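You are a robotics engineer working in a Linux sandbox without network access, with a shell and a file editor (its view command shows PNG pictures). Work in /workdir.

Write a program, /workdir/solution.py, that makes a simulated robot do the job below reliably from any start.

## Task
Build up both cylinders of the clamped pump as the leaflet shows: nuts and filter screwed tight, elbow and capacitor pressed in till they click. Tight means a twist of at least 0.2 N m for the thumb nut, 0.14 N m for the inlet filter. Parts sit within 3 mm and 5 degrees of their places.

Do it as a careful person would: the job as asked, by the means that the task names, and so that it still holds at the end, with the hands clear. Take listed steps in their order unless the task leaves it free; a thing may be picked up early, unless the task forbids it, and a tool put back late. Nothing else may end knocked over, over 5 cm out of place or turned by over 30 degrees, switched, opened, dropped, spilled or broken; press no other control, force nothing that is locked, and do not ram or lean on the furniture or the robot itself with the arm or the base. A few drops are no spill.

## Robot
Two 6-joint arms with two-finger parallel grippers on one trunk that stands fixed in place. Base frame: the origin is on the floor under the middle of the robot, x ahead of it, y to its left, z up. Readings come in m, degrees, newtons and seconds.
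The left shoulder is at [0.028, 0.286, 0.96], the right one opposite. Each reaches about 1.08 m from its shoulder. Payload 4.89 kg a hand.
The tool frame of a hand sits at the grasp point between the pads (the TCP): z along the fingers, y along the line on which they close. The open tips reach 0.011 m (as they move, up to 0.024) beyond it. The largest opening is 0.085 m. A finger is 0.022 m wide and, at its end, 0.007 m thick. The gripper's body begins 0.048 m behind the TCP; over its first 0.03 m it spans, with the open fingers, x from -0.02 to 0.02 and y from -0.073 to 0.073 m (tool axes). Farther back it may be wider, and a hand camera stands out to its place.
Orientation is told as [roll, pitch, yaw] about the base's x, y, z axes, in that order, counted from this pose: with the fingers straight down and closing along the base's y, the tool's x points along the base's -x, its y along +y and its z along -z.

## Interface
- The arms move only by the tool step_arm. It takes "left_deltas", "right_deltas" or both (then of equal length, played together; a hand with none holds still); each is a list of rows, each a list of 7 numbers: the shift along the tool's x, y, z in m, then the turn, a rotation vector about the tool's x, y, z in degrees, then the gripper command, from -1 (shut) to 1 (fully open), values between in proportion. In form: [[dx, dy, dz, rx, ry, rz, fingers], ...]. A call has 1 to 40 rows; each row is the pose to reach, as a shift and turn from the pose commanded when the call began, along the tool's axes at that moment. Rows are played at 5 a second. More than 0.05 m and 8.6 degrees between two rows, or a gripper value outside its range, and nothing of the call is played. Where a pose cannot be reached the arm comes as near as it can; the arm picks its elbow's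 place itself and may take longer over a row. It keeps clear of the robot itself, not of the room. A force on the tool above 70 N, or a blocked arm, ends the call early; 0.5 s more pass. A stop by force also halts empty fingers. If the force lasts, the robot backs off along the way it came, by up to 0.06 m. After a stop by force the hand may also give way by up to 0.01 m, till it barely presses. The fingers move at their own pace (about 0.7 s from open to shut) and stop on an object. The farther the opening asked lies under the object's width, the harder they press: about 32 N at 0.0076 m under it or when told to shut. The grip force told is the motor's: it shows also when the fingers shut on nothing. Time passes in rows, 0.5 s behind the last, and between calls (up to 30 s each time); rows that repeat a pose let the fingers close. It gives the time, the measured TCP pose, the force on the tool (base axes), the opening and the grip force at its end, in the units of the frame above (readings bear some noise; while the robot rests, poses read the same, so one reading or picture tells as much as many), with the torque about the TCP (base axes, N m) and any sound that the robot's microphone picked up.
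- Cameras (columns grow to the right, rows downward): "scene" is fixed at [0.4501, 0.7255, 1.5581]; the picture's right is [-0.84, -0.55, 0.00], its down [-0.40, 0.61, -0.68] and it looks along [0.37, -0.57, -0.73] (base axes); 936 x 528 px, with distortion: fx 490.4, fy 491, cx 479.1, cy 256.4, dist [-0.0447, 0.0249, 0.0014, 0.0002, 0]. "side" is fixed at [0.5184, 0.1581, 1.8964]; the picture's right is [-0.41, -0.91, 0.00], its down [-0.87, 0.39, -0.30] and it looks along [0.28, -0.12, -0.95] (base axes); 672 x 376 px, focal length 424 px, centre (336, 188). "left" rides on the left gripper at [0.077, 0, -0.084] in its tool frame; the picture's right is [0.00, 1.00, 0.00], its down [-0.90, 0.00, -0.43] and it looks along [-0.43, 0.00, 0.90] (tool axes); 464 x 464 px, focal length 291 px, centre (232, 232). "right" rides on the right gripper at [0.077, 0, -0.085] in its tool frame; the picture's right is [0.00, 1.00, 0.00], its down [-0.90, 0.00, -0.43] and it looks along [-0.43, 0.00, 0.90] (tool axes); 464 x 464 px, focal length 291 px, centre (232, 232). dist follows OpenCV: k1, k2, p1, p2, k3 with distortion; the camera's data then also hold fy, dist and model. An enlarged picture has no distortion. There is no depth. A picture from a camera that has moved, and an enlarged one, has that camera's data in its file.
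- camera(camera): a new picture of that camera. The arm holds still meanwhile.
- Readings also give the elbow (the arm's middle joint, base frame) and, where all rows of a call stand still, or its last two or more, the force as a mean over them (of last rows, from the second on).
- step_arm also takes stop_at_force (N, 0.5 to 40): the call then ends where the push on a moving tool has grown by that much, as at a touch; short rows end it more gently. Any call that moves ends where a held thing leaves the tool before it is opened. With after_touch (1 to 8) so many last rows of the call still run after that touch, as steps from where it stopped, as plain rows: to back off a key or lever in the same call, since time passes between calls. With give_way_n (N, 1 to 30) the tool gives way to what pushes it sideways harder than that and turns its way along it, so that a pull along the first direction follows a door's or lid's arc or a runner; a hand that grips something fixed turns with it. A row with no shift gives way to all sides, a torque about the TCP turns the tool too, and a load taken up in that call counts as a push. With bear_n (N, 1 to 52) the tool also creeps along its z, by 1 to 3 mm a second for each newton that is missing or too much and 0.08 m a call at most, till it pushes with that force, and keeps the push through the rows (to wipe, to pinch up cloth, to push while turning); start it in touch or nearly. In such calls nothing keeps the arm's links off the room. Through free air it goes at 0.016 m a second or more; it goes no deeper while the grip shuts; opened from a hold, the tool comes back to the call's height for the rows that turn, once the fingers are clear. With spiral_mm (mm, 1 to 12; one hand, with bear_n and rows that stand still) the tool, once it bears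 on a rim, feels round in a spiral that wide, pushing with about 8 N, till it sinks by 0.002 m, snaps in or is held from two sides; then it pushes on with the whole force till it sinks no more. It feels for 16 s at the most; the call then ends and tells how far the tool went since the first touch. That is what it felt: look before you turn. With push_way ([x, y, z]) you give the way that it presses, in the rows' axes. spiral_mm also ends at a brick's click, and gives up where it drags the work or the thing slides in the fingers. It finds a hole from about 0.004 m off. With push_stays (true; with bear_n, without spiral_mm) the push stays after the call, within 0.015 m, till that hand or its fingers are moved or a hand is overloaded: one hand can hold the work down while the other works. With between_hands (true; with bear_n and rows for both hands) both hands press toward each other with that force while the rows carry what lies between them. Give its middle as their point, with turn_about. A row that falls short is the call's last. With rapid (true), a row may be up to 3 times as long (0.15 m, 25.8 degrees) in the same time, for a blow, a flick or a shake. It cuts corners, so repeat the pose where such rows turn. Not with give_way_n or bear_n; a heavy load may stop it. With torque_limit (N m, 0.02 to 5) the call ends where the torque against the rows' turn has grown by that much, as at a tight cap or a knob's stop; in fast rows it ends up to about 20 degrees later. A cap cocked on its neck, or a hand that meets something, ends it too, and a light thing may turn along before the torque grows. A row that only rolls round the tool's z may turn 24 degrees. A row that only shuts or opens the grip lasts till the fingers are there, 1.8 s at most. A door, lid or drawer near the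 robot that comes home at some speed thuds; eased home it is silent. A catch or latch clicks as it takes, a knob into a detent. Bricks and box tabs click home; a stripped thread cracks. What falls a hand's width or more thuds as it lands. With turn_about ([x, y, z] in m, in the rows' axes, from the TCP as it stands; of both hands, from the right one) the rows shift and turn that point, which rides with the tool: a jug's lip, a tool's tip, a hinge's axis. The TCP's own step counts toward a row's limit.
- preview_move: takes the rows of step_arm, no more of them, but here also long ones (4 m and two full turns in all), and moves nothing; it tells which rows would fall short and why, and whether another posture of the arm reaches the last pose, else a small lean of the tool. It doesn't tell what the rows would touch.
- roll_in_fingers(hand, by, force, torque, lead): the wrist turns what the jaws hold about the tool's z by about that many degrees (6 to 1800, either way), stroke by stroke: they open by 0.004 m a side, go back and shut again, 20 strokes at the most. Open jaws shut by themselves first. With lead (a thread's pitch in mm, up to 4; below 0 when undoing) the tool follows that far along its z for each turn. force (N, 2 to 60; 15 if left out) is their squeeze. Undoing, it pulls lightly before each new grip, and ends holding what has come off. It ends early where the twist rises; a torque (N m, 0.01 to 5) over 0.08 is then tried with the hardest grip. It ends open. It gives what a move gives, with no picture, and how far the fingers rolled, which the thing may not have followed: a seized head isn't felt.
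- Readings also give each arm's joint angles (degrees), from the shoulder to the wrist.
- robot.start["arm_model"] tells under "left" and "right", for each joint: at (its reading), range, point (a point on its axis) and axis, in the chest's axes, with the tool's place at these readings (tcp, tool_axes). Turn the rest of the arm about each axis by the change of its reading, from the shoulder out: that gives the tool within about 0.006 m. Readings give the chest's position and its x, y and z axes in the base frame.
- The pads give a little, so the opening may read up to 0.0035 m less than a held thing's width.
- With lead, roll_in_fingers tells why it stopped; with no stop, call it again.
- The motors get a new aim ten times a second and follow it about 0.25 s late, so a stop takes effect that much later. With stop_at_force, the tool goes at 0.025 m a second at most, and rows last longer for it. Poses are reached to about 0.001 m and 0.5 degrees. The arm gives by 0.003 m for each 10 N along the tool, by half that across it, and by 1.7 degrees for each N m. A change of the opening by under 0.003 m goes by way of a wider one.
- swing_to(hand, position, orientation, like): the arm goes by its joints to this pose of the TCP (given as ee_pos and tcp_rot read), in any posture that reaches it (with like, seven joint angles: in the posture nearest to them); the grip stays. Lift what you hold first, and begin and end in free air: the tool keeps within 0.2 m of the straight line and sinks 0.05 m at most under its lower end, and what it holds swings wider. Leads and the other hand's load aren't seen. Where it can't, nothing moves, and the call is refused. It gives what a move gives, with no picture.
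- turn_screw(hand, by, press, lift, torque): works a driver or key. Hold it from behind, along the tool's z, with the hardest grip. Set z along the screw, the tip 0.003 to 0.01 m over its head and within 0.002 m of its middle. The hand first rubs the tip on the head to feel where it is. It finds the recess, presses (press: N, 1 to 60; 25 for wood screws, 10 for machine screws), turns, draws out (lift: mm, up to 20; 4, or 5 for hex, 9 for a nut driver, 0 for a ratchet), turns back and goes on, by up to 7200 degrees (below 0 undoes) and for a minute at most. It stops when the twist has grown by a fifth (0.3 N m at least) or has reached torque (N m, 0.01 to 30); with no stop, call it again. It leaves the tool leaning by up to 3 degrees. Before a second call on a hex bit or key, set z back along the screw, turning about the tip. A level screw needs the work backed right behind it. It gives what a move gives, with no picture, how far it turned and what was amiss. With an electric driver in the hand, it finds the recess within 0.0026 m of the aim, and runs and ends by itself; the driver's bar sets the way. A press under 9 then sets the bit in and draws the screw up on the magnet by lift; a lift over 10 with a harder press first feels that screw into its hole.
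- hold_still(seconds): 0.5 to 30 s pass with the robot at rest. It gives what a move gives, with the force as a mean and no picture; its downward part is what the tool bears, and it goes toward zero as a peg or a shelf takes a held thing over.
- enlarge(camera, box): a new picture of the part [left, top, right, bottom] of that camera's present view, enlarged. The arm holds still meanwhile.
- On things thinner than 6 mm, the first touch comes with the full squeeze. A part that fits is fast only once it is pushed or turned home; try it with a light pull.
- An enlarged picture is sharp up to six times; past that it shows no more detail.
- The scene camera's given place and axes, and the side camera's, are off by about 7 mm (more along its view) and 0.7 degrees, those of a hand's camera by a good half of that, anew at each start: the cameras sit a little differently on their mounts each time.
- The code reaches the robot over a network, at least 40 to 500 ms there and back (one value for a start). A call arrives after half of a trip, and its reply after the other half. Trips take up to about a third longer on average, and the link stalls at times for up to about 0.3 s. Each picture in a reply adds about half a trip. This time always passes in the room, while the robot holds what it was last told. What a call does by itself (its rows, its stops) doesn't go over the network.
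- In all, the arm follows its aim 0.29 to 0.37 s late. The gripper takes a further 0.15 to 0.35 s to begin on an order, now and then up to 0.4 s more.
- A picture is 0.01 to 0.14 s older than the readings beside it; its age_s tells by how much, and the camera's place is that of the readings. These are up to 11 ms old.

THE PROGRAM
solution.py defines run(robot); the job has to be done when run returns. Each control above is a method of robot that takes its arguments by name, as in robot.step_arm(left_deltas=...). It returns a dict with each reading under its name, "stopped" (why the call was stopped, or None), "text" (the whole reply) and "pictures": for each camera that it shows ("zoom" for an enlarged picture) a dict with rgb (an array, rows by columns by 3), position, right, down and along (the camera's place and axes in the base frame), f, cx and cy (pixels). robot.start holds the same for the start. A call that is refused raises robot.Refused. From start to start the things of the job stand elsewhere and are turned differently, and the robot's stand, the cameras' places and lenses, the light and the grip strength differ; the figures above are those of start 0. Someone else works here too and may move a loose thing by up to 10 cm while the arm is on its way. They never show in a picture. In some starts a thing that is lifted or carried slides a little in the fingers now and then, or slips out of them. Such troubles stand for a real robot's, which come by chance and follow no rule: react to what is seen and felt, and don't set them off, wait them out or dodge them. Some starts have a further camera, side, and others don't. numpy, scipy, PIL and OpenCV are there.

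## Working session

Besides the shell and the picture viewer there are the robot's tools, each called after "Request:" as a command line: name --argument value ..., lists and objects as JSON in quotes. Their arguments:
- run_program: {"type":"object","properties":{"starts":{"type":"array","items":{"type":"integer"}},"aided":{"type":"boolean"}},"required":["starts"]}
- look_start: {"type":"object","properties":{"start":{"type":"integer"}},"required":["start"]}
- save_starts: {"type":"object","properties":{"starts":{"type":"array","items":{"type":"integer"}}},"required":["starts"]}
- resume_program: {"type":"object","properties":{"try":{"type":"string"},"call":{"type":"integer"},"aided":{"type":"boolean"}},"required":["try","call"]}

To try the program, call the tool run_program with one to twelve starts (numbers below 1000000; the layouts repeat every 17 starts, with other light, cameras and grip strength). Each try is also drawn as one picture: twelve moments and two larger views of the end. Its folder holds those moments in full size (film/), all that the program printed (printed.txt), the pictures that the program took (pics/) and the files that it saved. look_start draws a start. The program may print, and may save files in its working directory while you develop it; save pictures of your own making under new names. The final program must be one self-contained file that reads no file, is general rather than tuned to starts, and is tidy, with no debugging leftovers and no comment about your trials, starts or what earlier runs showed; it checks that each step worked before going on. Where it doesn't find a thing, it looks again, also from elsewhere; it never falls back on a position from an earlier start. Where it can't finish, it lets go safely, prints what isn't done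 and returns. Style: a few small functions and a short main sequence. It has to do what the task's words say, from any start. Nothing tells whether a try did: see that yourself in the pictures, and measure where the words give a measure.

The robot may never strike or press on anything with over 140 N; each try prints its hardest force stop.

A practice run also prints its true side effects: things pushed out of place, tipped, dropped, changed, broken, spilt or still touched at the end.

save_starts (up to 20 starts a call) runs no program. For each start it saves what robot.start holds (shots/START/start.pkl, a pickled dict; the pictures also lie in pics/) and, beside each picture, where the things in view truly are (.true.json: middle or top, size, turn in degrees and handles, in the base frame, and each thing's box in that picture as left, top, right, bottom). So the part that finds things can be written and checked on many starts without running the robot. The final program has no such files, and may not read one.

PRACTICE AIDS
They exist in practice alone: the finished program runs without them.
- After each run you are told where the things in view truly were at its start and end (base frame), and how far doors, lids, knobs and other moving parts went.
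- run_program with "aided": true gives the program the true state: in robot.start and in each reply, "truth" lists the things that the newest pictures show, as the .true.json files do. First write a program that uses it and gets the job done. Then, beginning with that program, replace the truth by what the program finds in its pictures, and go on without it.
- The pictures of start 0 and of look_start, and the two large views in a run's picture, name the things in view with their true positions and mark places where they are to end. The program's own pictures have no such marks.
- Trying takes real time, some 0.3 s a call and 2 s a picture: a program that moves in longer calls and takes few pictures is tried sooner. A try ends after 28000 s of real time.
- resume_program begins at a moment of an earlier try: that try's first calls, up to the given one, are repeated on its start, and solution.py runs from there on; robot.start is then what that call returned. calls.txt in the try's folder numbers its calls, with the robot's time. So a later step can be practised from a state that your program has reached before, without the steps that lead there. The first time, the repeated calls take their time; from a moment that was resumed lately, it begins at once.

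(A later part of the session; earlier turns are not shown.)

Request:
run_program --starts '[0,8,5,9,1001,1015]' --aided true

```text
start 0: the program crashed; ended at 917 s after 403 calls; force stops 0; side effects: none; picture: runs/017_start0/film.png
truly, at the start (base frame, m): short sleeve middle [0.718, 0.278, 0.737], turned 160.0 degrees; ported valve plate middle [0.621, 0.337, 0.73], turned 6.0 degrees; valve reed middle [0.874, 0.313, 0.742], turned -82.0 degrees; reed keeper middle [0.881, 0.266, 0.744], turned -82.0 degrees; head gasket middle [0.863, 0.384, 0.742], turned -82.0 degrees; inlet head middle [0.674, 0.474, 0.733], turned -38.0 degrees; short sleeve middle [0.896, -0.046, 0.737], turned -1.0 degrees; ported valve plate middle [0.702, -0.238, 0.73], turned -103.0 degrees; valve reed middle [0.889, -0.286, 0.742], turned -92.0 degrees; reed keeper middle [0.89, -0.238, 0.744], turned -92.0 degrees; head gasket middle [0.886, -0.358, 0.742], turned -92.0 degrees; outlet head middle [0.76, -0.449, 0.733], turned 22.0 degrees; cross pipe middle [1.065, -0.234, 0.74], turned -114.0 degrees; thumb nut middle [0.68, 0.192, 0.726], turned 63.0 degrees; thumb nut middle [0.905, 0.092, 0.726], turned -86.0 degrees; thumb nut middle [0.62, 0.007, 0.726], turned -75.0 degrees
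truly, at the end (base frame, m): short sleeve middle [0.79, 0.065, 0.859], turned 147.0 degrees; ported valve plate middle [0.79, -0.066, 0.886], turned 90.0 degrees; valve reed middle [0.79, 0.065, 0.887], turned -89.0 degrees; reed keeper middle [0.79, -0.066, 0.891], turned -91.0 degrees; head gasket middle [0.79, 0.066, 0.887], turned -90.0 degrees; inlet head middle [0.79, 0.066, 0.901], turned -90.0 degrees; short sleeve middle [0.79, -0.065, 0.859], turned -139.0 degrees; ported valve plate middle [0.79, 0.065, 0.886], turned -90.0 degrees; valve reed middle [0.791, -0.066, 0.887], turned -91.0 degrees; reed keeper middle [0.789, 0.065, 0.891], turned -90.0 degrees; head gasket middle [0.79, -0.066, 0.887], turned -90.0 degrees; outlet head middle [0.942, 0.038, 0.732], turned -56.0 degrees; cross pipe middle [1.065, -0.234, 0.74], turned -114.0 degrees; thumb nut middle [0.68, 0.192, 0.726], turned 63.0 degrees; thumb nut middle [0.905, 0.092, 0.726], turned -86.0 degrees; thumb nut middle [0.62, 0.007, 0.726], turned -75.0 degrees
Traceback (most recent call last):
  File "solution.py", line 1234, in run
    build(bench, seat)
    ~~~~~^^^^^^^^^^^^^
  File "solution.py", line 1161, in build
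    if not any(attempt(bench, choose(bench, seat)) for _ in range(6)):
           ~~~^^^^^^^^^^^^^^^^^^^^^^^^^^^^^^^^^^^^^^^^^^^^^^^^^^^^^^^
  File "solution.py", line 1161, in <genexpr>
    if not any(attempt(bench, choose(bench, seat)) for _ in range(6)):
                              ~~~~~~^^^^^^^^^^^^^
  File "solution.py", line 975, in choose
    raise Trouble(f"no {seat.name} is within reach")
<run_path>.Trouble: no outlet head is within reach

start 8: the program crashed; ended at 584 s after 253 calls; force stops 0; side effects: none; picture: runs/017_start8/film.png
truly, at the start (base frame, m): short sleeve middle [0.673, 0.102, 0.737], turned -172.0 degrees; ported valve plate middle [0.623, 0.215, 0.73], turned 121.0 degrees; valve reed middle [0.825, 0.219, 0.742], turned -90.0 degrees; reed keeper middle [0.825, 0.171, 0.744], turned -90.0 degrees; head gasket middle [0.826, 0.291, 0.742], turned -90.0 degrees; inlet head middle [0.704, 0.377, 0.733], turned -22.0 degrees; short sleeve middle [0.558, -0.277, 0.737], turned -112.0 degrees; ported valve plate middle [0.693, -0.384, 0.73], turned -96.0 degrees; valve reed middle [0.828, -0.395, 0.742], turned -92.0 degrees; reed keeper middle [0.83, -0.347, 0.744], turned -92.0 degrees; head gasket middle [0.826, -0.467, 0.742], turned -92.0 degrees; outlet head middle [0.625, -0.501, 0.733], turned 106.0 degrees; cross pipe middle [0.903, -0.026, 0.74], turned -68.0 degrees; thumb nut middle [0.86, -0.203, 0.726], turned -5.0 degrees; thumb nut middle [0.671, -0.269, 0.726], turned -74.0 degrees; thumb nut middle [0.659, -0.32, 0.726], turned 19.0 degrees
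truly, at the end (base frame, m): short sleeve middle [0.739, -0.034, 0.859], turned 173.0 degrees; ported valve plate middle [0.741, -0.166, 0.886], turned 89.0 degrees; valve reed middle [0.74, -0.035, 0.887], turned -90.0 degrees; reed keeper middle [0.825, 0.171, 0.744], turned -90.0 degrees; head gasket middle [0.826, 0.291, 0.742], turned -90.0 degrees; inlet head middle [0.704, 0.377, 0.733], turned -22.0 degrees; short sleeve middle [0.74, -0.165, 0.859], turned -97.0 degrees; ported valve plate middle [0.74, -0.034, 0.886], turned -90.0 degrees; valve reed middle [0.827, -0.395, 0.739], turned 88.0 degrees; reed keeper middle [0.83, -0.335, 0.744], turned -92.0 degrees; head gasket middle [0.826, -0.457, 0.742], turned -92.0 degrees; outlet head middle [0.625, -0.501, 0.733], turned 106.0 degrees; cross pipe middle [0.903, -0.026, 0.74], turned -68.0 degrees; thumb nut middle [0.86, -0.203, 0.726], turned -5.0 degrees; thumb nut middle [0.671, -0.269, 0.726], turned -74.0 degrees; thumb nut middle [0.659, -0.32, 0.726], turned 19.0 degrees
Traceback (most recent call last):
  File "solution.py", line 1234, in run
    build(bench, seat)
    ~~~~~^^^^^^^^^^^^^
  File "solution.py", line 1161, in build
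    if not any(attempt(bench, choose(bench, seat)) for _ in range(6)):
           ~~~^^^^^^^^^^^^^^^^^^^^^^^^^^^^^^^^^^^^^^^^^^^^^^^^^^^^^^^
  File "solution.py", line 1161, in <genexpr>
    if not any(attempt(bench, choose(bench, seat)) for _ in range(6)):
                              ~~~~~~^^^^^^^^^^^^^
  File "solution.py", line 975, in choose
    raise Trouble(f"no {seat.name} is within reach")
<run_path>.Trouble: no reed is within reach

start 5: the program ran to its end; ended at 1851 s after 644 calls; force stops 0; side effects: none; picture: runs/017_start5/film.png
truly, at the start (base frame, m): short sleeve middle [0.738, 0.336, 0.737], turned -67.0 degrees; ported valve plate middle [0.64, -0.022, 0.73], turned 174.0 degrees; valve reed middle [0.86, 0.2, 0.742], turned -97.0 degrees; reed keeper middle [0.854, 0.153, 0.744], turned -97.0 degrees; head gasket middle [0.868, 0.272, 0.742], turned -97.0 degrees; inlet head middle [0.711, 0.096, 0.733], turned -29.0 degrees; short sleeve middle [0.689, -0.273, 0.737], turned 31.0 degrees; ported valve plate middle [0.732, -0.564, 0.73], turned -80.0 degrees; valve reed middle [0.875, -0.388, 0.742], turned -90.0 degrees; reed keeper middle [0.875, -0.34, 0.744], turned -90.0 degrees; head gasket middle [0.875, -0.46, 0.742], turned -90.0 degrees; outlet head middle [0.695, -0.382, 0.733], turned -7.0 degrees; cross pipe middle [0.783, -0.423, 0.74], turned 82.0 degrees; thumb nut middle [0.893, 0.021, 0.726], turned -169.0 degrees; thumb nut middle [0.666, -0.143, 0.726], turned -178.0 degrees; thumb nut middle [0.983, -0.065, 0.726], turned 126.0 degrees
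truly, at the end (base frame, m): short sleeve middle [0.79, -0.166, 0.859], turned -82.0 degrees; ported valve plate middle [0.789, -0.034, 0.886], turned -90.0 degrees; valve reed middle [0.789, -0.165, 0.887], turned -90.0 degrees; reed keeper middle [0.789, -0.035, 0.891], turned -91.0 degrees; head gasket middle [0.79, -0.166, 0.887], turned -90.0 degrees; inlet head middle [0.79, -0.034, 0.901], turned -90.0 degrees; short sleeve middle [0.789, -0.035, 0.859], turned 46.0 degrees; ported valve plate middle [0.789, -0.165, 0.886], turned -90.0 degrees; valve reed middle [0.789, -0.035, 0.887], turned -91.0 degrees; reed keeper middle [0.789, -0.166, 0.891], turned -90.0 degrees; head gasket middle [0.79, -0.035, 0.887], turned -90.0 degrees; outlet head middle [0.789, -0.165, 0.901], turned -90.0 degrees; cross pipe middle [0.79, -0.099, 0.92], turned -90.0 degrees; thumb nut middle [0.824, -0.166, 0.916], turned -146.0 degrees; thumb nut middle [0.756, -0.035, 0.916], turned -142.0 degrees; thumb nut middle [0.756, -0.166, 0.916], turned 163.0 degrees

start 9: the program ran to its end; ended at 1684 s after 516 calls; force stops 0; side effects: none; picture: runs/017_start9/film.png
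truly, at the start (base frame, m): short sleeve middle [0.871, -0.383, 0.737], turned 166.0 degrees; ported valve plate middle [0.827, -0.244, 0.73], turned -82.0 degrees; valve reed middle [0.776, -0.064, 0.742], turned -89.0 degrees; reed keeper middle [0.777, -0.112, 0.744], turned -89.0 degrees; head gasket middle [0.776, 0.008, 0.742], turned -89.0 degrees; inlet head middle [0.692, 0.123, 0.733], turned -77.0 degrees; short sleeve middle [0.986, -0.58, 0.737], turned -115.0 degrees; ported valve plate middle [0.616, -0.779, 0.73], turned -160.0 degrees; valve reed middle [0.775, -0.638, 0.742], turned -90.0 degrees; reed keeper middle [0.775, -0.59, 0.744], turned -90.0 degrees; head gasket middle [0.775, -0.71, 0.742], turned -90.0 degrees; outlet head middle [0.663, -0.6, 0.733], turned -171.0 degrees; cross pipe middle [0.987, -0.411, 0.74], turned -153.0 degrees; thumb nut middle [0.548, -0.354, 0.726], turned -31.0 degrees; thumb nut middle [0.548, -0.282, 0.726], turned -106.0 degrees; thumb nut middle [0.518, -0.416, 0.726], turned -121.0 degrees
truly, at the end (base frame, m): short sleeve middle [0.691, -0.285, 0.859], turned 166.0 degrees; ported valve plate middle [0.691, -0.416, 0.886], turned -90.0 degrees; valve reed middle [0.689, -0.285, 0.887], turned -90.0 degrees; reed keeper middle [0.689, -0.284, 0.891], turned -90.0 degrees; head gasket middle [0.691, -0.284, 0.887], turned -90.0 degrees; inlet head middle [0.69, -0.284, 0.901], turned -90.0 degrees; short sleeve middle [0.69, -0.416, 0.859], turned -116.0 degrees; ported valve plate middle [0.689, -0.285, 0.886], turned -90.0 degrees; valve reed middle [0.691, -0.416, 0.887], turned -90.0 degrees; reed keeper middle [0.691, -0.416, 0.891], turned -90.0 degrees; head gasket middle [0.69,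 -0.415, 0.887], turned -90.0 degrees; outlet head middle [0.69, -0.416, 0.901], turned -90.0 degrees; cross pipe middle [0.69, -0.351, 0.92], turned 90.0 degrees; thumb nut middle [0.656, -0.416, 0.916], turned 72.0 degrees; thumb nut middle [0.724, -0.284, 0.916], turned -156.0 degrees; thumb nut middle [0.656, -0.284, 0.916], turned -117.0 degrees

start 1001: the program crashed; ended at 582 s after 245 calls; force stops 0; side effects: none; picture: runs/017_start1001/film.png
truly, at the start (base frame, m): short sleeve middle [0.62, -0.166, 0.737], turned -116.0 degrees; ported valve plate middle [0.729, 0.052, 0.73], turned -161.0 degrees; valve reed middle [0.887, 0.146, 0.742], turned -83.0 degrees; reed keeper middle [0.893, 0.099, 0.744], turned -83.0 degrees; head gasket middle [0.879, 0.218, 0.742], turned -83.0 degrees; inlet head middle [0.654, 0.195, 0.733], turned -85.0 degrees; short sleeve middle [0.633, -0.313, 0.737], turned -18.0 degrees; ported valve plate middle [0.66, -0.417, 0.73], turned -146.0 degrees; valve reed middle [0.84, -0.443, 0.742], turned -75.0 degrees; reed keeper middle [0.828, -0.397, 0.744], turned -75.0 degrees; head gasket middle [0.859, -0.513, 0.742], turned -75.0 degrees; outlet head middle [0.674, -0.537, 0.733], turned -63.0 degrees; cross pipe middle [1.048, -0.475, 0.74], turned -104.0 degrees; thumb nut middle [0.881, -0.092, 0.726], turned 56.0 degrees; thumb nut middle [0.921, -0.037, 0.726], turned -18.0 degrees; thumb nut middle [0.656, -0.019, 0.726], turned 127.0 degrees
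truly, at the end (base frame, m): short sleeve middle [0.79, -0.216, 0.859], turned -129.0 degrees; ported valve plate middle [0.791, -0.084, 0.886], turned -90.0 degrees; valve reed middle [0.887, 0.146, 0.742], turned -83.0 degrees; reed keeper middle [0.893, 0.099, 0.744], turned -83.0 degrees; head gasket middle [0.879, 0.218, 0.742], turned -83.0 degrees; inlet head middle [0.654, 0.195, 0.733], turned -85.0 degrees; short sleeve middle [0.79, -0.085, 0.859], turned -3.0 degrees; ported valve plate middle [0.779, -0.149, 0.829], turned -94.0 degrees; valve reed middle [0.84, -0.443, 0.742], turned -75.0 degrees; reed keeper middle [0.828, -0.397, 0.744], turned -75.0 degrees; head gasket middle [0.859, -0.513, 0.742], turned -75.0 degrees; outlet head middle [0.674, -0.537, 0.733], turned -63.0 degrees; cross pipe middle [1.048, -0.475, 0.74], turned -104.0 degrees; thumb nut middle [0.895, -0.181, 0.726], turned 53.0 degrees; thumb nut middle [0.921, -0.037, 0.726], turned -18.0 degrees; thumb nut middle [0.656, -0.019, 0.726], turned 127.0 degrees
Traceback (most recent call last):
  File "solution.py", line 1234, in run
    build(bench, seat)
    ~~~~~^^^^^^^^^^^^^
  File "solution.py", line 1161, in build
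    if not any(attempt(bench, choose(bench, seat)) for _ in range(6)):
           ~~~^^^^^^^^^^^^^^^^^^^^^^^^^^^^^^^^^^^^^^^^^^^^^^^^^^^^^^^
  File "solution.py", line 1161, in <genexpr>
    if not any(attempt(bench, choose(bench, seat)) for _ in range(6)):
                              ~~~~~~^^^^^^^^^^^^^
  File "solution.py", line 975, in choose
    raise Trouble(f"no {seat.name} is within reach")
<run_path>.Trouble: no plate is within reach

start 1015: the program crashed; ended at 618 s after 233 calls; force stops 0; side effects: none; picture: runs/017_start1015/film.png
truly, at the start (base frame, m): short sleeve middle [0.617, 0.226, 0.737], turned -6.0 degrees; ported valve plate middle [0.793, 0.467, 0.73], turned 133.0 degrees; valve reed middle [0.881, 0.26, 0.742], turned -97.0 degrees; reed keeper middle [0.875, 0.212, 0.744], turned -97.0 degrees; head gasket middle [0.891, 0.331, 0.742], turned -97.0 degrees; inlet head middle [0.694, 0.304, 0.733], turned 174.0 degrees; short sleeve middle [0.637, -0.223, 0.737], turned 175.0 degrees; ported valve plate middle [0.746, -0.287, 0.73], turned -167.0 degrees; valve reed middle [0.871, -0.34, 0.742], turned -87.0 degrees; reed keeper middle [0.868, -0.292, 0.744], turned -87.0 degrees; head gasket middle [0.875, -0.412, 0.742], turned -87.0 degrees; outlet head middle [0.68, -0.511, 0.733], turned 15.0 degrees; cross pipe middle [1.056, -0.261, 0.74], turned -120.0 degrees; thumb nut middle [0.721, 0.187, 0.726], turned -140.0 degrees; thumb nut middle [0.936, -0.013, 0.726], turned -31.0 degrees; thumb nut middle [0.632, -0.05, 0.726], turned 47.0 degrees
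truly, at the end (base frame, m): short sleeve middle [0.64, 0.142, 0.745], turned -91.0 degrees; ported valve plate middle [0.793, 0.467, 0.73], turned 133.0 degrees; valve reed middle [0.881, 0.26, 0.742], turned -97.0 degrees; reed keeper middle [0.875, 0.212, 0.744], turned -97.0 degrees; head gasket middle [0.891, 0.331, 0.742], turned -97.0 degrees; inlet head middle [0.694, 0.304, 0.733], turned 174.0 degrees; short sleeve middle [0.79, 0.015, 0.859], turned -170.0 degrees; ported valve plate middle [0.746, -0.287, 0.73], turned -167.0 degrees; valve reed middle [0.871, -0.34, 0.742], turned -87.0 degrees; reed keeper middle [0.868, -0.292, 0.744], turned -87.0 degrees; head gasket middle [0.875, -0.412, 0.742], turned -87.0 degrees; outlet head middle [0.68, -0.511, 0.733], turned 15.0 degrees; cross pipe middle [1.056, -0.261, 0.74], turned -120.0 degrees; thumb nut middle [0.721, 0.187, 0.726], turned -140.0 degrees; thumb nut middle [0.896, -0.044, 0.726], turned -74.0 degrees; thumb nut middle [0.632, -0.05, 0.726], turned 47.0 degrees
Traceback (most recent call last):
  File "solution.py", line 1234, in run
    build(bench, seat)
    ~~~~~^^^^^^^^^^^^^
  File "solution.py", line 1161, in build
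    if not any(attempt(bench, choose(bench, seat)) for _ in range(6)):
           ~~~^^^^^^^^^^^^^^^^^^^^^^^^^^^^^^^^^^^^^^^^^^^^^^^^^^^^^^^
  File "solution.py", line 1161, in <genexpr>
    if not any(attempt(bench, choose(bench, seat)) for _ in range(6)):
                              ~~~~~~^^^^^^^^^^^^^
  File "solution.py", line 975, in choose
    raise Trouble(f"no {seat.name} is within reach")
<run_path>.Trouble: no sleeve is within reach
```

```bash
cd /workdir; cat > nt.sh <<'E'
#!/bin/bash
# compact notes of a run: nt.sh RUN [tail]
grep "^#" runs/$1/log.txt | grep -v "^# view" | sed 's/np.float64//g; s/, / /g; s/^# //' | cut -c1-170 | tail -n ${2:-1000}
E
chmod +x nt.sh; for r in 017_start0 017_start8 017_start1001 017_start1015; do echo "== $r"; ./nt.sh $r 24; done
```

```text
== 017_start0
truth reed [-0.0 65.0] z[166 167] y-89.0 t0; gasket [-0.0 65.0] z[166 168] y-90.0 t0; keeper [-1.0 64.0] z[167 174] y-90.0 t0 []
PLAN gasket right 0.4 seat lean [-0.0 -0.0 0.0] [0.886 -0.358 0.74] 540.7
find gasket ((0.87) [0.2 0.6 0.0] (179.9)) ((0.15) [-66.7 2.5 -0.0] (179.8))
in hand gasket [0.61 0.88] [-0.4 0.3 0.0 -0.4 0.0 0.0]
in hand gasket [0.67 0.91] [-0.1 -0.1 0.1 -0.4 0.1 -0.0]
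at [-0.0 0.2 34.0 -0.0 -0.1 -0.0] [0.1 -0.5 -1.4] []
at [-0.6 0.7 26.9 -0.0 -0.1 -0.0] [-0.4 0.3 -0.4] []
at [-0.3 0.1 2.1 -0.2 2.1 -1.2] [-0.02 -0.13 6.57] []
truth keeper [-0.0 -65.0] z[167 174] y-90.0 t0; reed [1.0 -65.0] z[166 167] y-90.0 t0; gasket [-0.0 -66.0] z[166 168] y-91.0 t0 []
PLAN inlet head left 0.5 seat lean [0.0 0.0 -0.0] [0.674 0.475 0.719] 635.4
not arrived [0.0068 0.0025 -0.0032 0.0997 0.1003 0.3999]
find inlet head ((0.83) [0.1 -1.0 -0.3] (0.2)) ((0.14) [-19.8 -3.4 -0.1] (-90.9))
in hand inlet head [0.72 0.97 0.95 1.0] [-0.2 0.3 -1.1 -0.2 -0.1 -0.0]
in hand inlet head [0.34 0.97 0.95 1.0] [-0.0 0.1 -0.0 0.2 -0.0 -0.0]
at [-0.1 -0.9 31.0 -0.1 0.2 -0.1] [1.1 -0.8 -1.8] []
at [0.2 0.5 -1.2 -0.1 0.2 -0.1] [0.2 -0.1 -2.7] []
at [0.2 0.5 -1.2 -0.1 0.2 -0.1] [0.2 -0.1 -2.7] []
truth reed [-0.0 65.0] z[166 167] y-90.0 t0; gasket [-0.0 65.0] z[166 168] y-90.0 t0; head [-0.0 65.0] z[168 194] y-90.0 t0; keeper [-1.0 64.0] z[167 174] y-90.0 t0 []
PLAN outlet head right 0.8 seat lean [0.0 -0.0 0.0] [0.76 -0.449 0.719] 695.8
find outlet head ((0.7) [-0.4 -0.1 -0.1] (0.3)) ((0.09) [18.2 -7.5 -0.0] (91.2))
in hand outlet head [0.02 0.08 0.19 0.09] [-0.2 0.1 0.7 0.0 -0.0 -0.0]
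not arrived [-0.0002 0.0007 -0.0066 0.0652 -0.0934 0.2334]
not arrived [-0.0001 0.0006 -0.0066 -0.0346 -0.1936 0.2333]
TROUBLE the right arm did not arrive (None)
== 017_start8
in hand plate [0.91 0.94 0.95] [-0.1 0.1 -0.9 -0.1 0.0 -0.1]
in hand plate [0.91 0.97 0.94] [-0.0 -0.0 0.0 -0.0 0.0 -0.0]
at [0.1 0.4 43.6 -0.0 0.0 -0.3] [0.4 -0.2 -1.1] []
at [0.2 -0.2 28.4 -0.0 0.0 -0.3] [0.6 0.2 -2.0] []
at [-0.0 0.7 -1.8 -0.5 -0.4 -2.2] [0.97 0.06 5.02] []
not arrived [0.0009 0.0023 0.0052 -0.0161 0.0161 2.2999]
truth plate [1.0 -66.0] z[156 175] y89.0 t0 []
PLAN reed right 0.1 seat lean [0.0 -0.0 0.0] [0.828 -0.395 0.743] 348.5
find reed ((1.0) [-0.3 -0.2 -0.0] (-179.7)) ((0.2) [2.9 -10.2 -0.0] (-179.6))
TROUBLE the fingers closed to 0.001 m on the reed
find reed ((0.11) [22.2 31.7 0.0] (3.9)) ((0.11) [33.8 31.6 0.0] (3.2))
find reed ((0.0) [14.3 31.4 0.0] (4.6)) ((0.0) [32.9 31.4 0.0] (4.6))
find reed ((0.0) [-5.7 31.4 0.0] (-1.1)) ((0.0) [15.7 31.4 0.0] (-1.1))
find reed ((0.0) [32.9 31.4 0.0] (5.6)) ((0.0) [11.4 31.4 0.0] (5.6))
find reed ((0.1) [20.6 14.0 -0.0] (63.5)) ((0.07) [25.6 -28.6 -0.0] (-87.4))
find reed ((0.09) [34.6 -28.6 0.0] (47.3)) ((0.03) [-32.9 -30.7 -0.0] (-45.1))
PLAN reed left 0.4 seat lean [-0.0 0.0 0.0] [0.825 0.218 0.743] 536.0
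find reed ((0.98) [-0.6 0.4 -0.0] (-179.7)) ((0.2) [-0.0 10.3 -0.0] (-179.7))
in hand reed [0.38 0.91] [0.1 -0.5 -0.6 -0.5 -0.0 -0.0]
in hand reed [0.4 0.89] [0.0 0.1 -0.2 0.1 -0.0 -0.0]
at [-0.1 0.3 11.1 0.3 -0.0 -0.2] [-0.2 -0.4 -0.5] []
at [-0.3 -0.8 3.9 0.3 -0.0 -0.2] [-0.3 -0.4 0.3] []
at [-0.3 -0.8 3.9 0.3 -0.0 -0.2] [-0.3 -0.4 0.3] []
truth reed [0.0 65.0] z[166 167] y-90.0 t0 []
== 017_start1001
TROUBLE the sleeve could not be lifted
PLAN sleeve right 0.0 seat lean [-0.0 0.0 0.0] [0.619 -0.166 0.721] 300.4
find sleeve ((0.98) [0.3 0.1 -0.2] (75.0))
in hand sleeve [0.79 0.95] [0.1 0.6 -1.2 0.5 0.1 -0.0]
in hand sleeve [0.73 0.73] [-0.0 -0.2 0.1 -0.2 -0.0 0.0]
at [-0.3 -0.9 31.3 -0.0 -0.0 0.0] [0.2 -0.5 0.4] []
at [0.8 0.8 -1.4 -0.0 -0.0 0.0] [-0.3 1.4 1.4] []
at [0.8 0.8 -1.4 -0.0 -0.0 0.0] [-0.3 1.4 1.4] []
truth sleeve [0.0 -66.0] z[122 156] y-129.0 t0 []
PLAN plate right 0.2 seat lean [-0.0 0.0 0.0] [0.66 -0.418 0.721] 341.4
find plate ((0.94) [0.5 0.6 -0.2] (-179.9)) ((0.17) [26.2 -38.9 -0.0] (178.8))
in hand plate [0.93 0.94 0.94] [0.1 0.3 -0.9 -0.1 0.0 -0.0]
TROUBLE the right arm did not arrive (stopped in row 15 (right hand): the held thing left the tool; the commanded pose is now the measured one)
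not arrived [-0.0021 0.0001 -0.0048 -0.1012 0.1356 0.0135]
not arrived [0.0031 0.0004 0.0042 0.2001 -0.0998 0.1002]
PLAN plate right 0.4 seat lean [-0.0 0.0 0.0] [0.73 0.052 0.721] 528.6
not arrived [-0.0015 0.0029 0.0052 0.1 0.0003 0.2733]
find plate ((0.8) [-0.4 0.9 -0.2] (-179.8)) ((0.25) [6.0 -18.3 -0.1] (179.9))
in hand plate [0.89 0.91 0.94] [0.1 1.0 -0.8 -0.1 0.0 -0.1]
in hand plate [0.74 0.94 0.95] [0.0 -0.1 -2.3 -0.4 0.0 -0.0]
at [-1.0 -0.4 43.8 -0.2 0.1 0.1] [-0.8 0.5 -1.1] ['thud']
at [0.0 -0.1 39.1 -0.2 0.1 0.1] [1.7 -0.6 -2.3] []
at [-0.8 1.4 -1.3 -0.1 -0.0 -0.1] [0.12 -0.28 4.06] []
truth plate [1.0 66.0] z[156 175] y-90.0 t0 []
== 017_start1015
at [-0.6 1.7 -1.3 0.5 -0.1 0.2] [2.36 2.1 2.47] ['snap']
truth  ['snap']
PLAN sleeve right 0.0 seat lean [-0.0 0.0 0.0] [0.617 0.227 0.721] 235.8
find sleeve ((0.94) [-0.4 -1.1 -0.2] (45.0))
in hand sleeve [0.82 0.98] [-0.6 0.9 -1.4 0.5 -0.1 -0.0]
TROUBLE the right arm did not arrive (stopped in row 14 (right hand): the held thing left the tool; the commanded pose is now the measured one)
PLAN sleeve right 0.0 seat lean [-0.0 0.0 0.0] [0.637 -0.225 0.721] 341.7
find sleeve ((1.0) [-0.4 1.8 -0.2] (90.0))
in hand sleeve [0.9 0.95] [-0.5 0.4 -1.3 -0.2 -0.2 -0.0]
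in hand sleeve [0.78 0.82] [0.0 0.1 -0.1 0.2 -0.1 -0.0]
at [-0.0 -0.2 31.6 0.0 -0.1 0.1] [-0.7 -0.5 -0.6] ['snap' 'thud']
at [0.0 0.6 -1.4 0.0 -0.0 0.1] [0.2 1.4 0.7] []
at [0.0 0.6 -1.4 0.0 -0.0 0.1] [0.2 1.4 0.7] []
truth sleeve [0.0 65.0] z[122 156] y-170.0 t0 []
PLAN sleeve left 0.6 seat lean [0.0 -7.0 0.0] [0.76 0.241 0.721] 320.2
find sleeve ((1.0) [-1.0 -0.9 -0.1] (90.0))
in hand sleeve [0.47 0.74] [-0.2 2.4 1.6 3.8 -0.1 -0.0]
in hand sleeve [0.13 0.09] [-0.2 0.3 0.2 -1.2 -0.0 0.0]
at [1.5 -0.5 27.2 -0.2 -0.0 0.0] [-3.1 -0.2 9.5] []
at [1.8 1.4 27.3 -0.1 -0.0 0.0] [-0.2 1.1 2.8] []
at [0.2 4.0 27.4 0.2 0.2 -0.2] [-0.02 0.09 7.55] []
TROUBLE the sleeve did not go down
in hand sleeve [0.17 0.04] [-0.1 -0.3 -1.0 1.5 -0.0 0.0]
at [-0.2 0.4 -2.3 0.2 -0.1 0.1] [-0.4 -0.4 0.3] []
```

View /workdir/runs/017_start5/film.png

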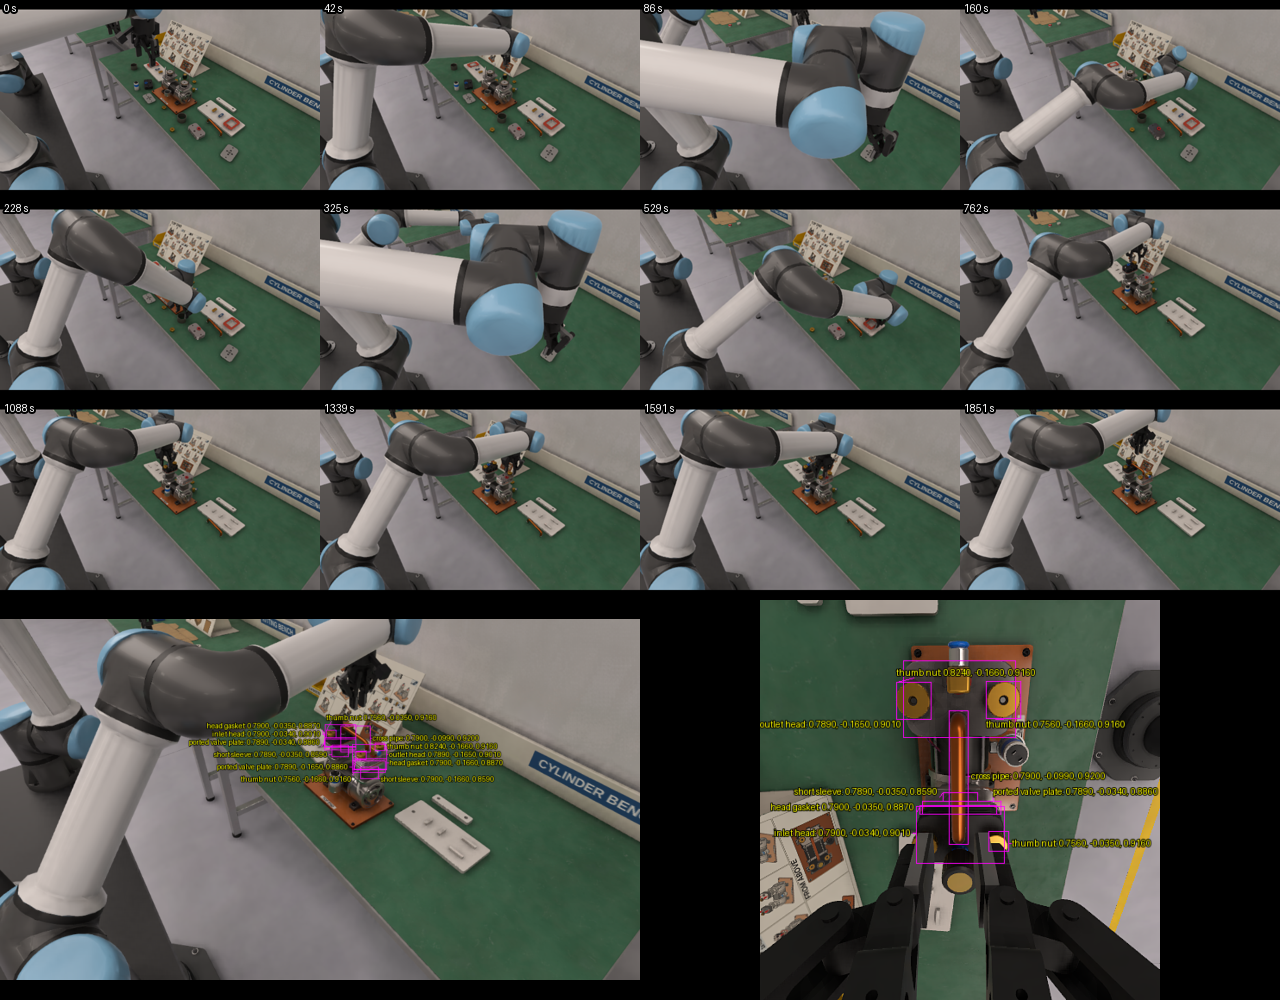

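```bash
cd /workdir && ./nt.sh 017_start5 62; echo; ./nt.sh 017_start9 38; for r in 017_start5 017_start9; do echo "== $r"; ./nt.sh $r | grep -E "TROUBLE|STAGE|not arr"; done
```

```text
truth nut [-165.0 272.0] z[0 12] y-79.0 t0 []
PLAN nut right 0.4 seat lean [0.0 -0.0 0.0] [0.626 0.172 0.72] 1097.1
find nut ((1.0) [-1.5 0.4 0.1] (60.0)) ((0.13) [-16.8 0.5 0.0] (60.0))
in hand nut [0.73 0.94] [0.0 -0.2 -0.3 0.7 -0.0 -0.0]
in hand nut [0.75 0.88] [0.1 0.5 -0.5 0.3 0.0 0.0]
at [0.7 0.0 8.5 0.2 -0.1 -0.0] [-0.6 -0.2 -0.3] []
at [0.2 -0.4 5.2 0.2 -0.1 0.1] [0.4 0.4 0.5] []
at [0.2 -0.5 4.9 -0.7 0.5 -1.1] [0.49 0.08 6.81] []
at [-0.8 -1.3 3.5 -2.2 -3.7 -161.6] [0.73 -0.22 -0.17] []
at [-0.1 -0.5 1.4 -2.5 -1.9 -161.9] [0.43 0.24 -0.08] []
at [0.1 0.0 0.2 -0.1 1.9 2.2] [0.14 -0.06 -0.16] []
truth nut [34.0 -66.0] z[190 202] y-146.0 t0 []
PLAN nut left 9.9 STAGE lean [-25.0 -25.0 0.0] [0.971 -0.062 0.72] 1134.0
find nut ((1.0) [-0.7 0.8 0.1] (135.0)) ((0.15) [-1.6 16.0 -0.0] (135.0))
in hand nut [0.98 1.0] [0.2 2.5 -1.3 -0.4 0.1 0.0]
in hand nut [1.0 1.0] [-0.0 1.9 -0.6 0.4 0.1 -0.0]
at [0.9 -0.9 -2.0 0.2 0.1 -0.2] [1.0 -0.5 -0.2] []
truth nut [-168.0 271.0] z[0 12] y-169.0 t0 []
PLAN nut right 0.4 seat lean [0.0 -0.0 0.0] [0.626 0.172 0.72] 1346.6
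not arrived [-0.0011 -0.0035 -0.0039 -0.0 -0.1 0.0]
find nut ((1.0) [-4.6 -1.3 0.1] (60.0)) ((0.14) [-16.4 -10.4 -0.0] (60.0))
in hand nut [0.73 0.94] [0.1 0.0 -0.6 0.7 0.0 0.0]
in hand nut [0.75 0.88] [0.0 0.3 -0.3 0.2 0.0 0.0]
at [-0.2 0.0 9.4 0.1 0.1 0.1] [0.0 0.2 -0.5] []
at [0.3 0.1 5.2 0.1 -0.1 -0.0] [0.3 -3.0 -1.4] []
at [0.4 0.1 5.1 -0.3 0.1 0.1] [0.04 -2.0 7.62] []
at [-0.2 -0.4 3.6 -1.6 -3.9 -160.0] [0.1 -0.03 0.0] []
at [-0.2 0.0 1.6 -1.1 -3.8 -160.1] [0.22 -0.19 0.16] []
at [-0.0 -0.6 0.8 -1.8 -2.2 -115.8] [0.12 -0.03 0.1] []
truth nut [-34.0 -66.0] z[190 202] y163.0 t0 []
PLAN elbow right 0.7 seat lean [-0.0 -0.0 0.0] [0.908 -0.135 0.72] 1595.2
find elbow ((0.61) [0.8 -0.1 -0.0] (-0.1)) ((0.24) [36.4 -20.7 0.0] (178.8))
in hand elbow [0.38 1.0] [-0.3 -1.8 -1.8 -0.8 -0.0 0.0]
in hand elbow [0.43 1.0] [0.2 -0.4 -0.3 -0.3 0.1 0.1]
at [0.0 0.5 11.2 0.2 0.1 -0.4] [-1.1 -0.6 -0.2] []
at [1.1 -1.1 4.7 0.1 0.1 -0.4] [-0.3 1.4 -1.1] []
at [0.7 -1.7 -2.4 -0.4 -0.4 -0.3] [-1.21 1.67 4.25] ['snap']
truth  ['snap']
PLAN filter left 1.5 STAGE lean [-10.0 -18.0 0.0] [0.951 -0.001 0.72] 1388.2
find filter ((0.97) [0.0 -0.2 -0.1] (120.0))
in hand filter [1.0 0.6] [0.1 0.6 -1.3 0.3 0.2 0.0]
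in hand filter [1.0 0.64] [-0.1 0.1 -0.1 0.0 0.1 0.0]
at [-0.7 -1.8 -1.3 -0.2 -0.1 0.1] [1.0 0.4 0.0] []
truth  []
PLAN filter left 0.0 seat lean [0.0 -0.0 0.0] [0.626 0.172 0.72] 1669.0
find filter ((0.98) [-2.8 0.8 -0.0] (105.0))
in hand filter [1.0 0.55] [0.2 0.1 -1.3 0.2 -0.1 -0.0]
in hand filter [1.0 0.35] [-0.0 0.1 -0.2 -0.0 -0.0 -0.0]
at [-0.6 0.9 11.7 -0.0 0.1 -0.2] [0.3 0.1 -0.9] []
at [-0.7 -0.3 4.7 0.1 0.1 -0.2] [0.2 -0.2 -0.3] []
at [-0.5 -0.9 4.4 -1.1 -0.1 -1.2] [0.09 -0.78 6.13] []
at [-0.7 0.1 0.7 0.1 0.1 -160.7] [0.45 -0.52 -0.61] []
at [-0.5 -0.3 1.4 1.0 0.1 6.9] [0.1 -0.18 -0.02] []
truth  []
PLAN pipe right 0.8 seat lean [0.0 -0.0 0.0] [0.782 -0.426 0.72] 1638.2
find pipe ((0.93) [1.0 5.4 0.0] (-0.3)) ((0.24) [26.6 -19.3 0.0] (7.9))
in hand pipe [0.75 0.81] [0.2 -0.5 -0.8 -0.2 0.1 0.1]
in hand pipe [0.37 0.82] [-0.3 -0.5 -0.4 1.0 -0.1 0.2]
at [-0.0 0.1 12.0 -0.1 -0.2 0.1] [-0.2 0.0 -0.4] ['snap']
at [0.2 -0.2 8.5 0.2 -0.2 0.1] [0.0 -1.2 0.6] []
at [0.8 -3.1 -2.1 -0.1 -0.4 0.1] [-0.33 -0.57 6.44] []
truth pipe [-0.0 1.0] z[180 220] y-90.0 t0 []

truth  []
PLAN nut right 0.5 seat lean [-0.0 0.0 0.0] [0.549 -0.354 0.719] 1281.3
find nut ((0.86) [0.4 0.5 0.0] (-135.0)) ((0.16) [14.2 5.0 0.0] (-135.0))
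in hand nut [0.98 0.88] [-0.3 1.1 -1.8 -1.2 -0.0 -0.0]
in hand nut [0.88 0.88] [-0.1 0.1 -0.2 2.4 -0.0 -0.0]
at [-0.1 0.3 9.3 0.1 0.1 -0.3] [-0.3 0.0 0.8] []
at [-0.3 -0.2 4.2 0.1 0.1 -0.3] [0.1 0.6 -0.3] []
at [-0.4 -0.0 3.8 0.5 0.5 0.1] [-0.49 0.04 7.34] []
at [0.9 -0.9 1.5 -0.5 -2.1 -150.0] [-0.02 -0.16 -0.32] []
at [1.1 -1.4 0.1 -0.1 -1.8 -150.4] [-0.04 -0.09 -0.11] []
at [-0.0 1.7 -0.1 1.4 0.4 -15.3] [0.19 0.06 -0.24] []
truth nut [-34.0 -66.0] z[190 202] y72.0 t0 []
PLAN elbow right 0.8 seat lean [-0.0 -0.0 0.0] [0.806 -0.422 0.719] 1482.8
find elbow ((0.82) [-0.4 -1.2 -0.0] (0.3)) ((0.24) [27.4 -31.9 -0.0] (179.8))
in hand elbow [0.54 1.0] [0.2 -0.7 -2.0 -1.0 0.1 0.0]
in hand elbow [0.39 1.0] [0.0 -0.3 -0.1 -0.4 0.0 0.0]
at [0.0 -0.2 11.3 -0.1 -0.0 0.0] [-0.8 -0.2 0.7] []
at [0.7 0.2 -1.2 -0.1 -0.0 0.0] [0.0 1.2 1.7] []
at [0.3 -0.0 -2.1 -0.5 -0.3 -0.0] [-0.66 0.47 6.41] ['snap']
truth  ['snap']
PLAN filter right 0.0 seat lean [0.0 -0.0 0.0] [0.514 -0.215 0.719] 1515.1
find filter ((0.99) [-0.6 -0.6 -0.0] (75.0))
in hand filter [1.0 0.84] [-0.3 -0.1 -0.7 0.9 -0.2 -0.0]
in hand filter [1.0 0.53] [-0.0 0.2 -0.4 -0.1 -0.1 -0.0]
at [-0.3 1.2 11.3 0.1 0.3 0.1] [-0.4 0.6 0.5] ['snap']
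at [-0.8 -0.3 4.8 0.1 0.3 -0.0] [0.5 1.0 0.4] []
at [-0.6 -0.0 4.8 0.5 0.1 -0.5] [-0.55 0.06 7.41] []
at [-0.0 0.4 2.9 -0.0 -1.0 -150.4] [-0.05 0.19 -0.05] []
at [-0.6 0.9 3.4 0.9 -0.2 9.5] [0.09 0.03 0.03] []
truth  []
PLAN pipe right 0.5 seat lean [3.0 -6.0 0.0] [0.984 -0.411 0.719] 1642.8
find pipe ((0.94) [-0.6 -0.5 0.0] (-180.0)) ((0.12) [48.4 70.9 0.0] (-127.3))
in hand pipe [0.84 0.67] [-0.3 -1.1 -1.4 1.0 -0.1 0.0]
in hand pipe [0.86 0.28] [0.3 -0.2 -0.3 1.7 0.1 -0.2]
at [0.6 0.2 11.9 0.0 0.1 -0.1] [-0.2 -0.2 0.1] []
at [0.0 -0.1 9.5 0.1 0.1 -0.1] [0.2 0.3 0.9] []
at [0.1 -5.3 -3.6 -0.1 0.2 -0.6] [-0.15 0.7 6.78] []
truth pipe [-0.0 -1.0] z[180 220] y90.0 t0 []
== 017_start5
PLAN nut right 4.6 STAGE lean [41.0 -11.0 0.0] [0.983 -0.063 0.72] 125.2
TROUBLE the right arm did not arrive (stopped in row 9 (right hand): the held thing left the tool; the commanded pose is now the measured one)
not arrived [0.0052 0.0008 -0.0006 0.0002 -0.1 0.2]
PLAN nut left 1.6 STAGE lean [-14.0 -0.0 0.0] [0.892 0.022 0.72] 629.5
not arrived [-0.0019 -0.0016 0.0074 0.2481 0.2003 0.1938]
PLAN nut left 9.9 STAGE lean [-25.0 -25.0 0.0] [0.971 -0.062 0.72] 1134.0
not arrived [-0.0011 -0.0035 -0.0039 -0.0 -0.1 0.0]
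PLAN filter left 1.5 STAGE lean [-10.0 -18.0 0.0] [0.951 -0.001 0.72] 1388.2
== 017_start9
PLAN nut right 3.9 STAGE lean [-0.0 21.0 0.0] [0.771 -0.367 0.719] 126.5
not arrived [0.0058 0.0021 0.0018 0.0992 -0.1007 -0.8548]
```

```bash
cd /workdir && cat lg.py vw.py; ls runs/017_start0 runs/017_start0/views | tail -30; grep -n "outlet" runs/017_start0/log.txt | head
```

```text
import sys,re
# usage: lg.py run [from-pattern] [n] : compact log
L=open(f'/workdir/runs/{sys.argv[1]}/log.txt').read().split('\n')
pat=sys.argv[2] if len(sys.argv)>2 else 'PLAN'; n=int(sys.argv[3]) if len(sys.argv)>3 else 60
skip=int(sys.argv[4]) if len(sys.argv)>4 else 0
idx=[i for i,l in enumerate(L) if re.search(pat,l)][skip]
out=[]
for l in L[idx:]:
    if l.startswith('[') and 'enlarge' in l or l.startswith('# view'): continue
    l=re.sub(r" \| joint angles: \[[^\]]*\]| \| \w* ?joints allow a turn about the tool's z of: \[[^\]]*\]|ee_pos: |tcp_rot: |wrist_|finger_|grasp_|np.float64|'|_deltas|step_arm ","",l)
    l=re.sub(r"(\d\.\d{4})\d+",r"\1",l)
    if l.startswith('    '): out[-1]+=' => '+l.strip()
    else: out.append(l)
print('\n'.join(out[:n]))
from tv import *
# usage: vw.py run regex cols [scale]
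import re
g=load_src('a_head.py','b_shapes.py','c_vision.py')
ims=[]
for run in sys.argv[1].split(','):
  for v in load_views(g,run):
    nm=v.file.split('/')[-1][:-4]
    if not re.search(sys.argv[2],nm): continue
    it=[('',g['EDGES'][v.info['name']],fr) for m,fr in v.info.get('found',[])] if len(sys.argv)<6 else []
    im=draw(g,v,it)
    cv2.putText(im,run[-7:]+' '+nm+''.join(' %.2f'%m for m,_ in v.info.get('found',[])),(3,14),0,0.5,(255,255,0),1,cv2.LINE_AA)
    ims.append(im)
tile(ims,int(sys.argv[3]),'/workdir/tmp/v.png',float(sys.argv[4]) if len(sys.argv)>4 else 1)
061_spot_gasket.pkl
062_hand_gasket.pkl
063_hand_gasket.pkl
064_done_gasket.pkl
065_spot_inlet_head.pkl
066_hand_inlet_head.pkl
067_hand_inlet_head.pkl
068_done_inlet_head.pkl
069_spot_outlet_head.pkl
070_hand_outlet_head.pkl
071_trouble.pkl
072_survey.pkl
073_survey.pkl
074_survey.pkl
075_survey.pkl
076_survey.pkl
077_survey.pkl
078_survey.pkl
079_survey.pkl
080_survey.pkl
081_survey.pkl
082_survey.pkl
083_survey.pkl
084_survey.pkl
085_survey.pkl
086_survey.pkl
087_survey.pkl
088_survey.pkl
089_survey.pkl
090_survey.pkl
782:# PLAN outlet head right 0.8 seat lean [0.0, -0.0, 0.0] [0.76, -0.449, 0.719] 695.8
788:# find outlet head (np.float64(0.7), [-0.4, -0.1, -0.1], np.float64(0.3)) (np.float64(0.09), [18.2, -7.5, -0.0], np.float64(91.2))
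789:# view 69 spot outlet head
805:# view 70 hand outlet head
806:# in hand outlet head [0.02, 0.08, 0.19, 0.09] [-0.2, 0.1, 0.7, 0.0, -0.0, -0.0]
```

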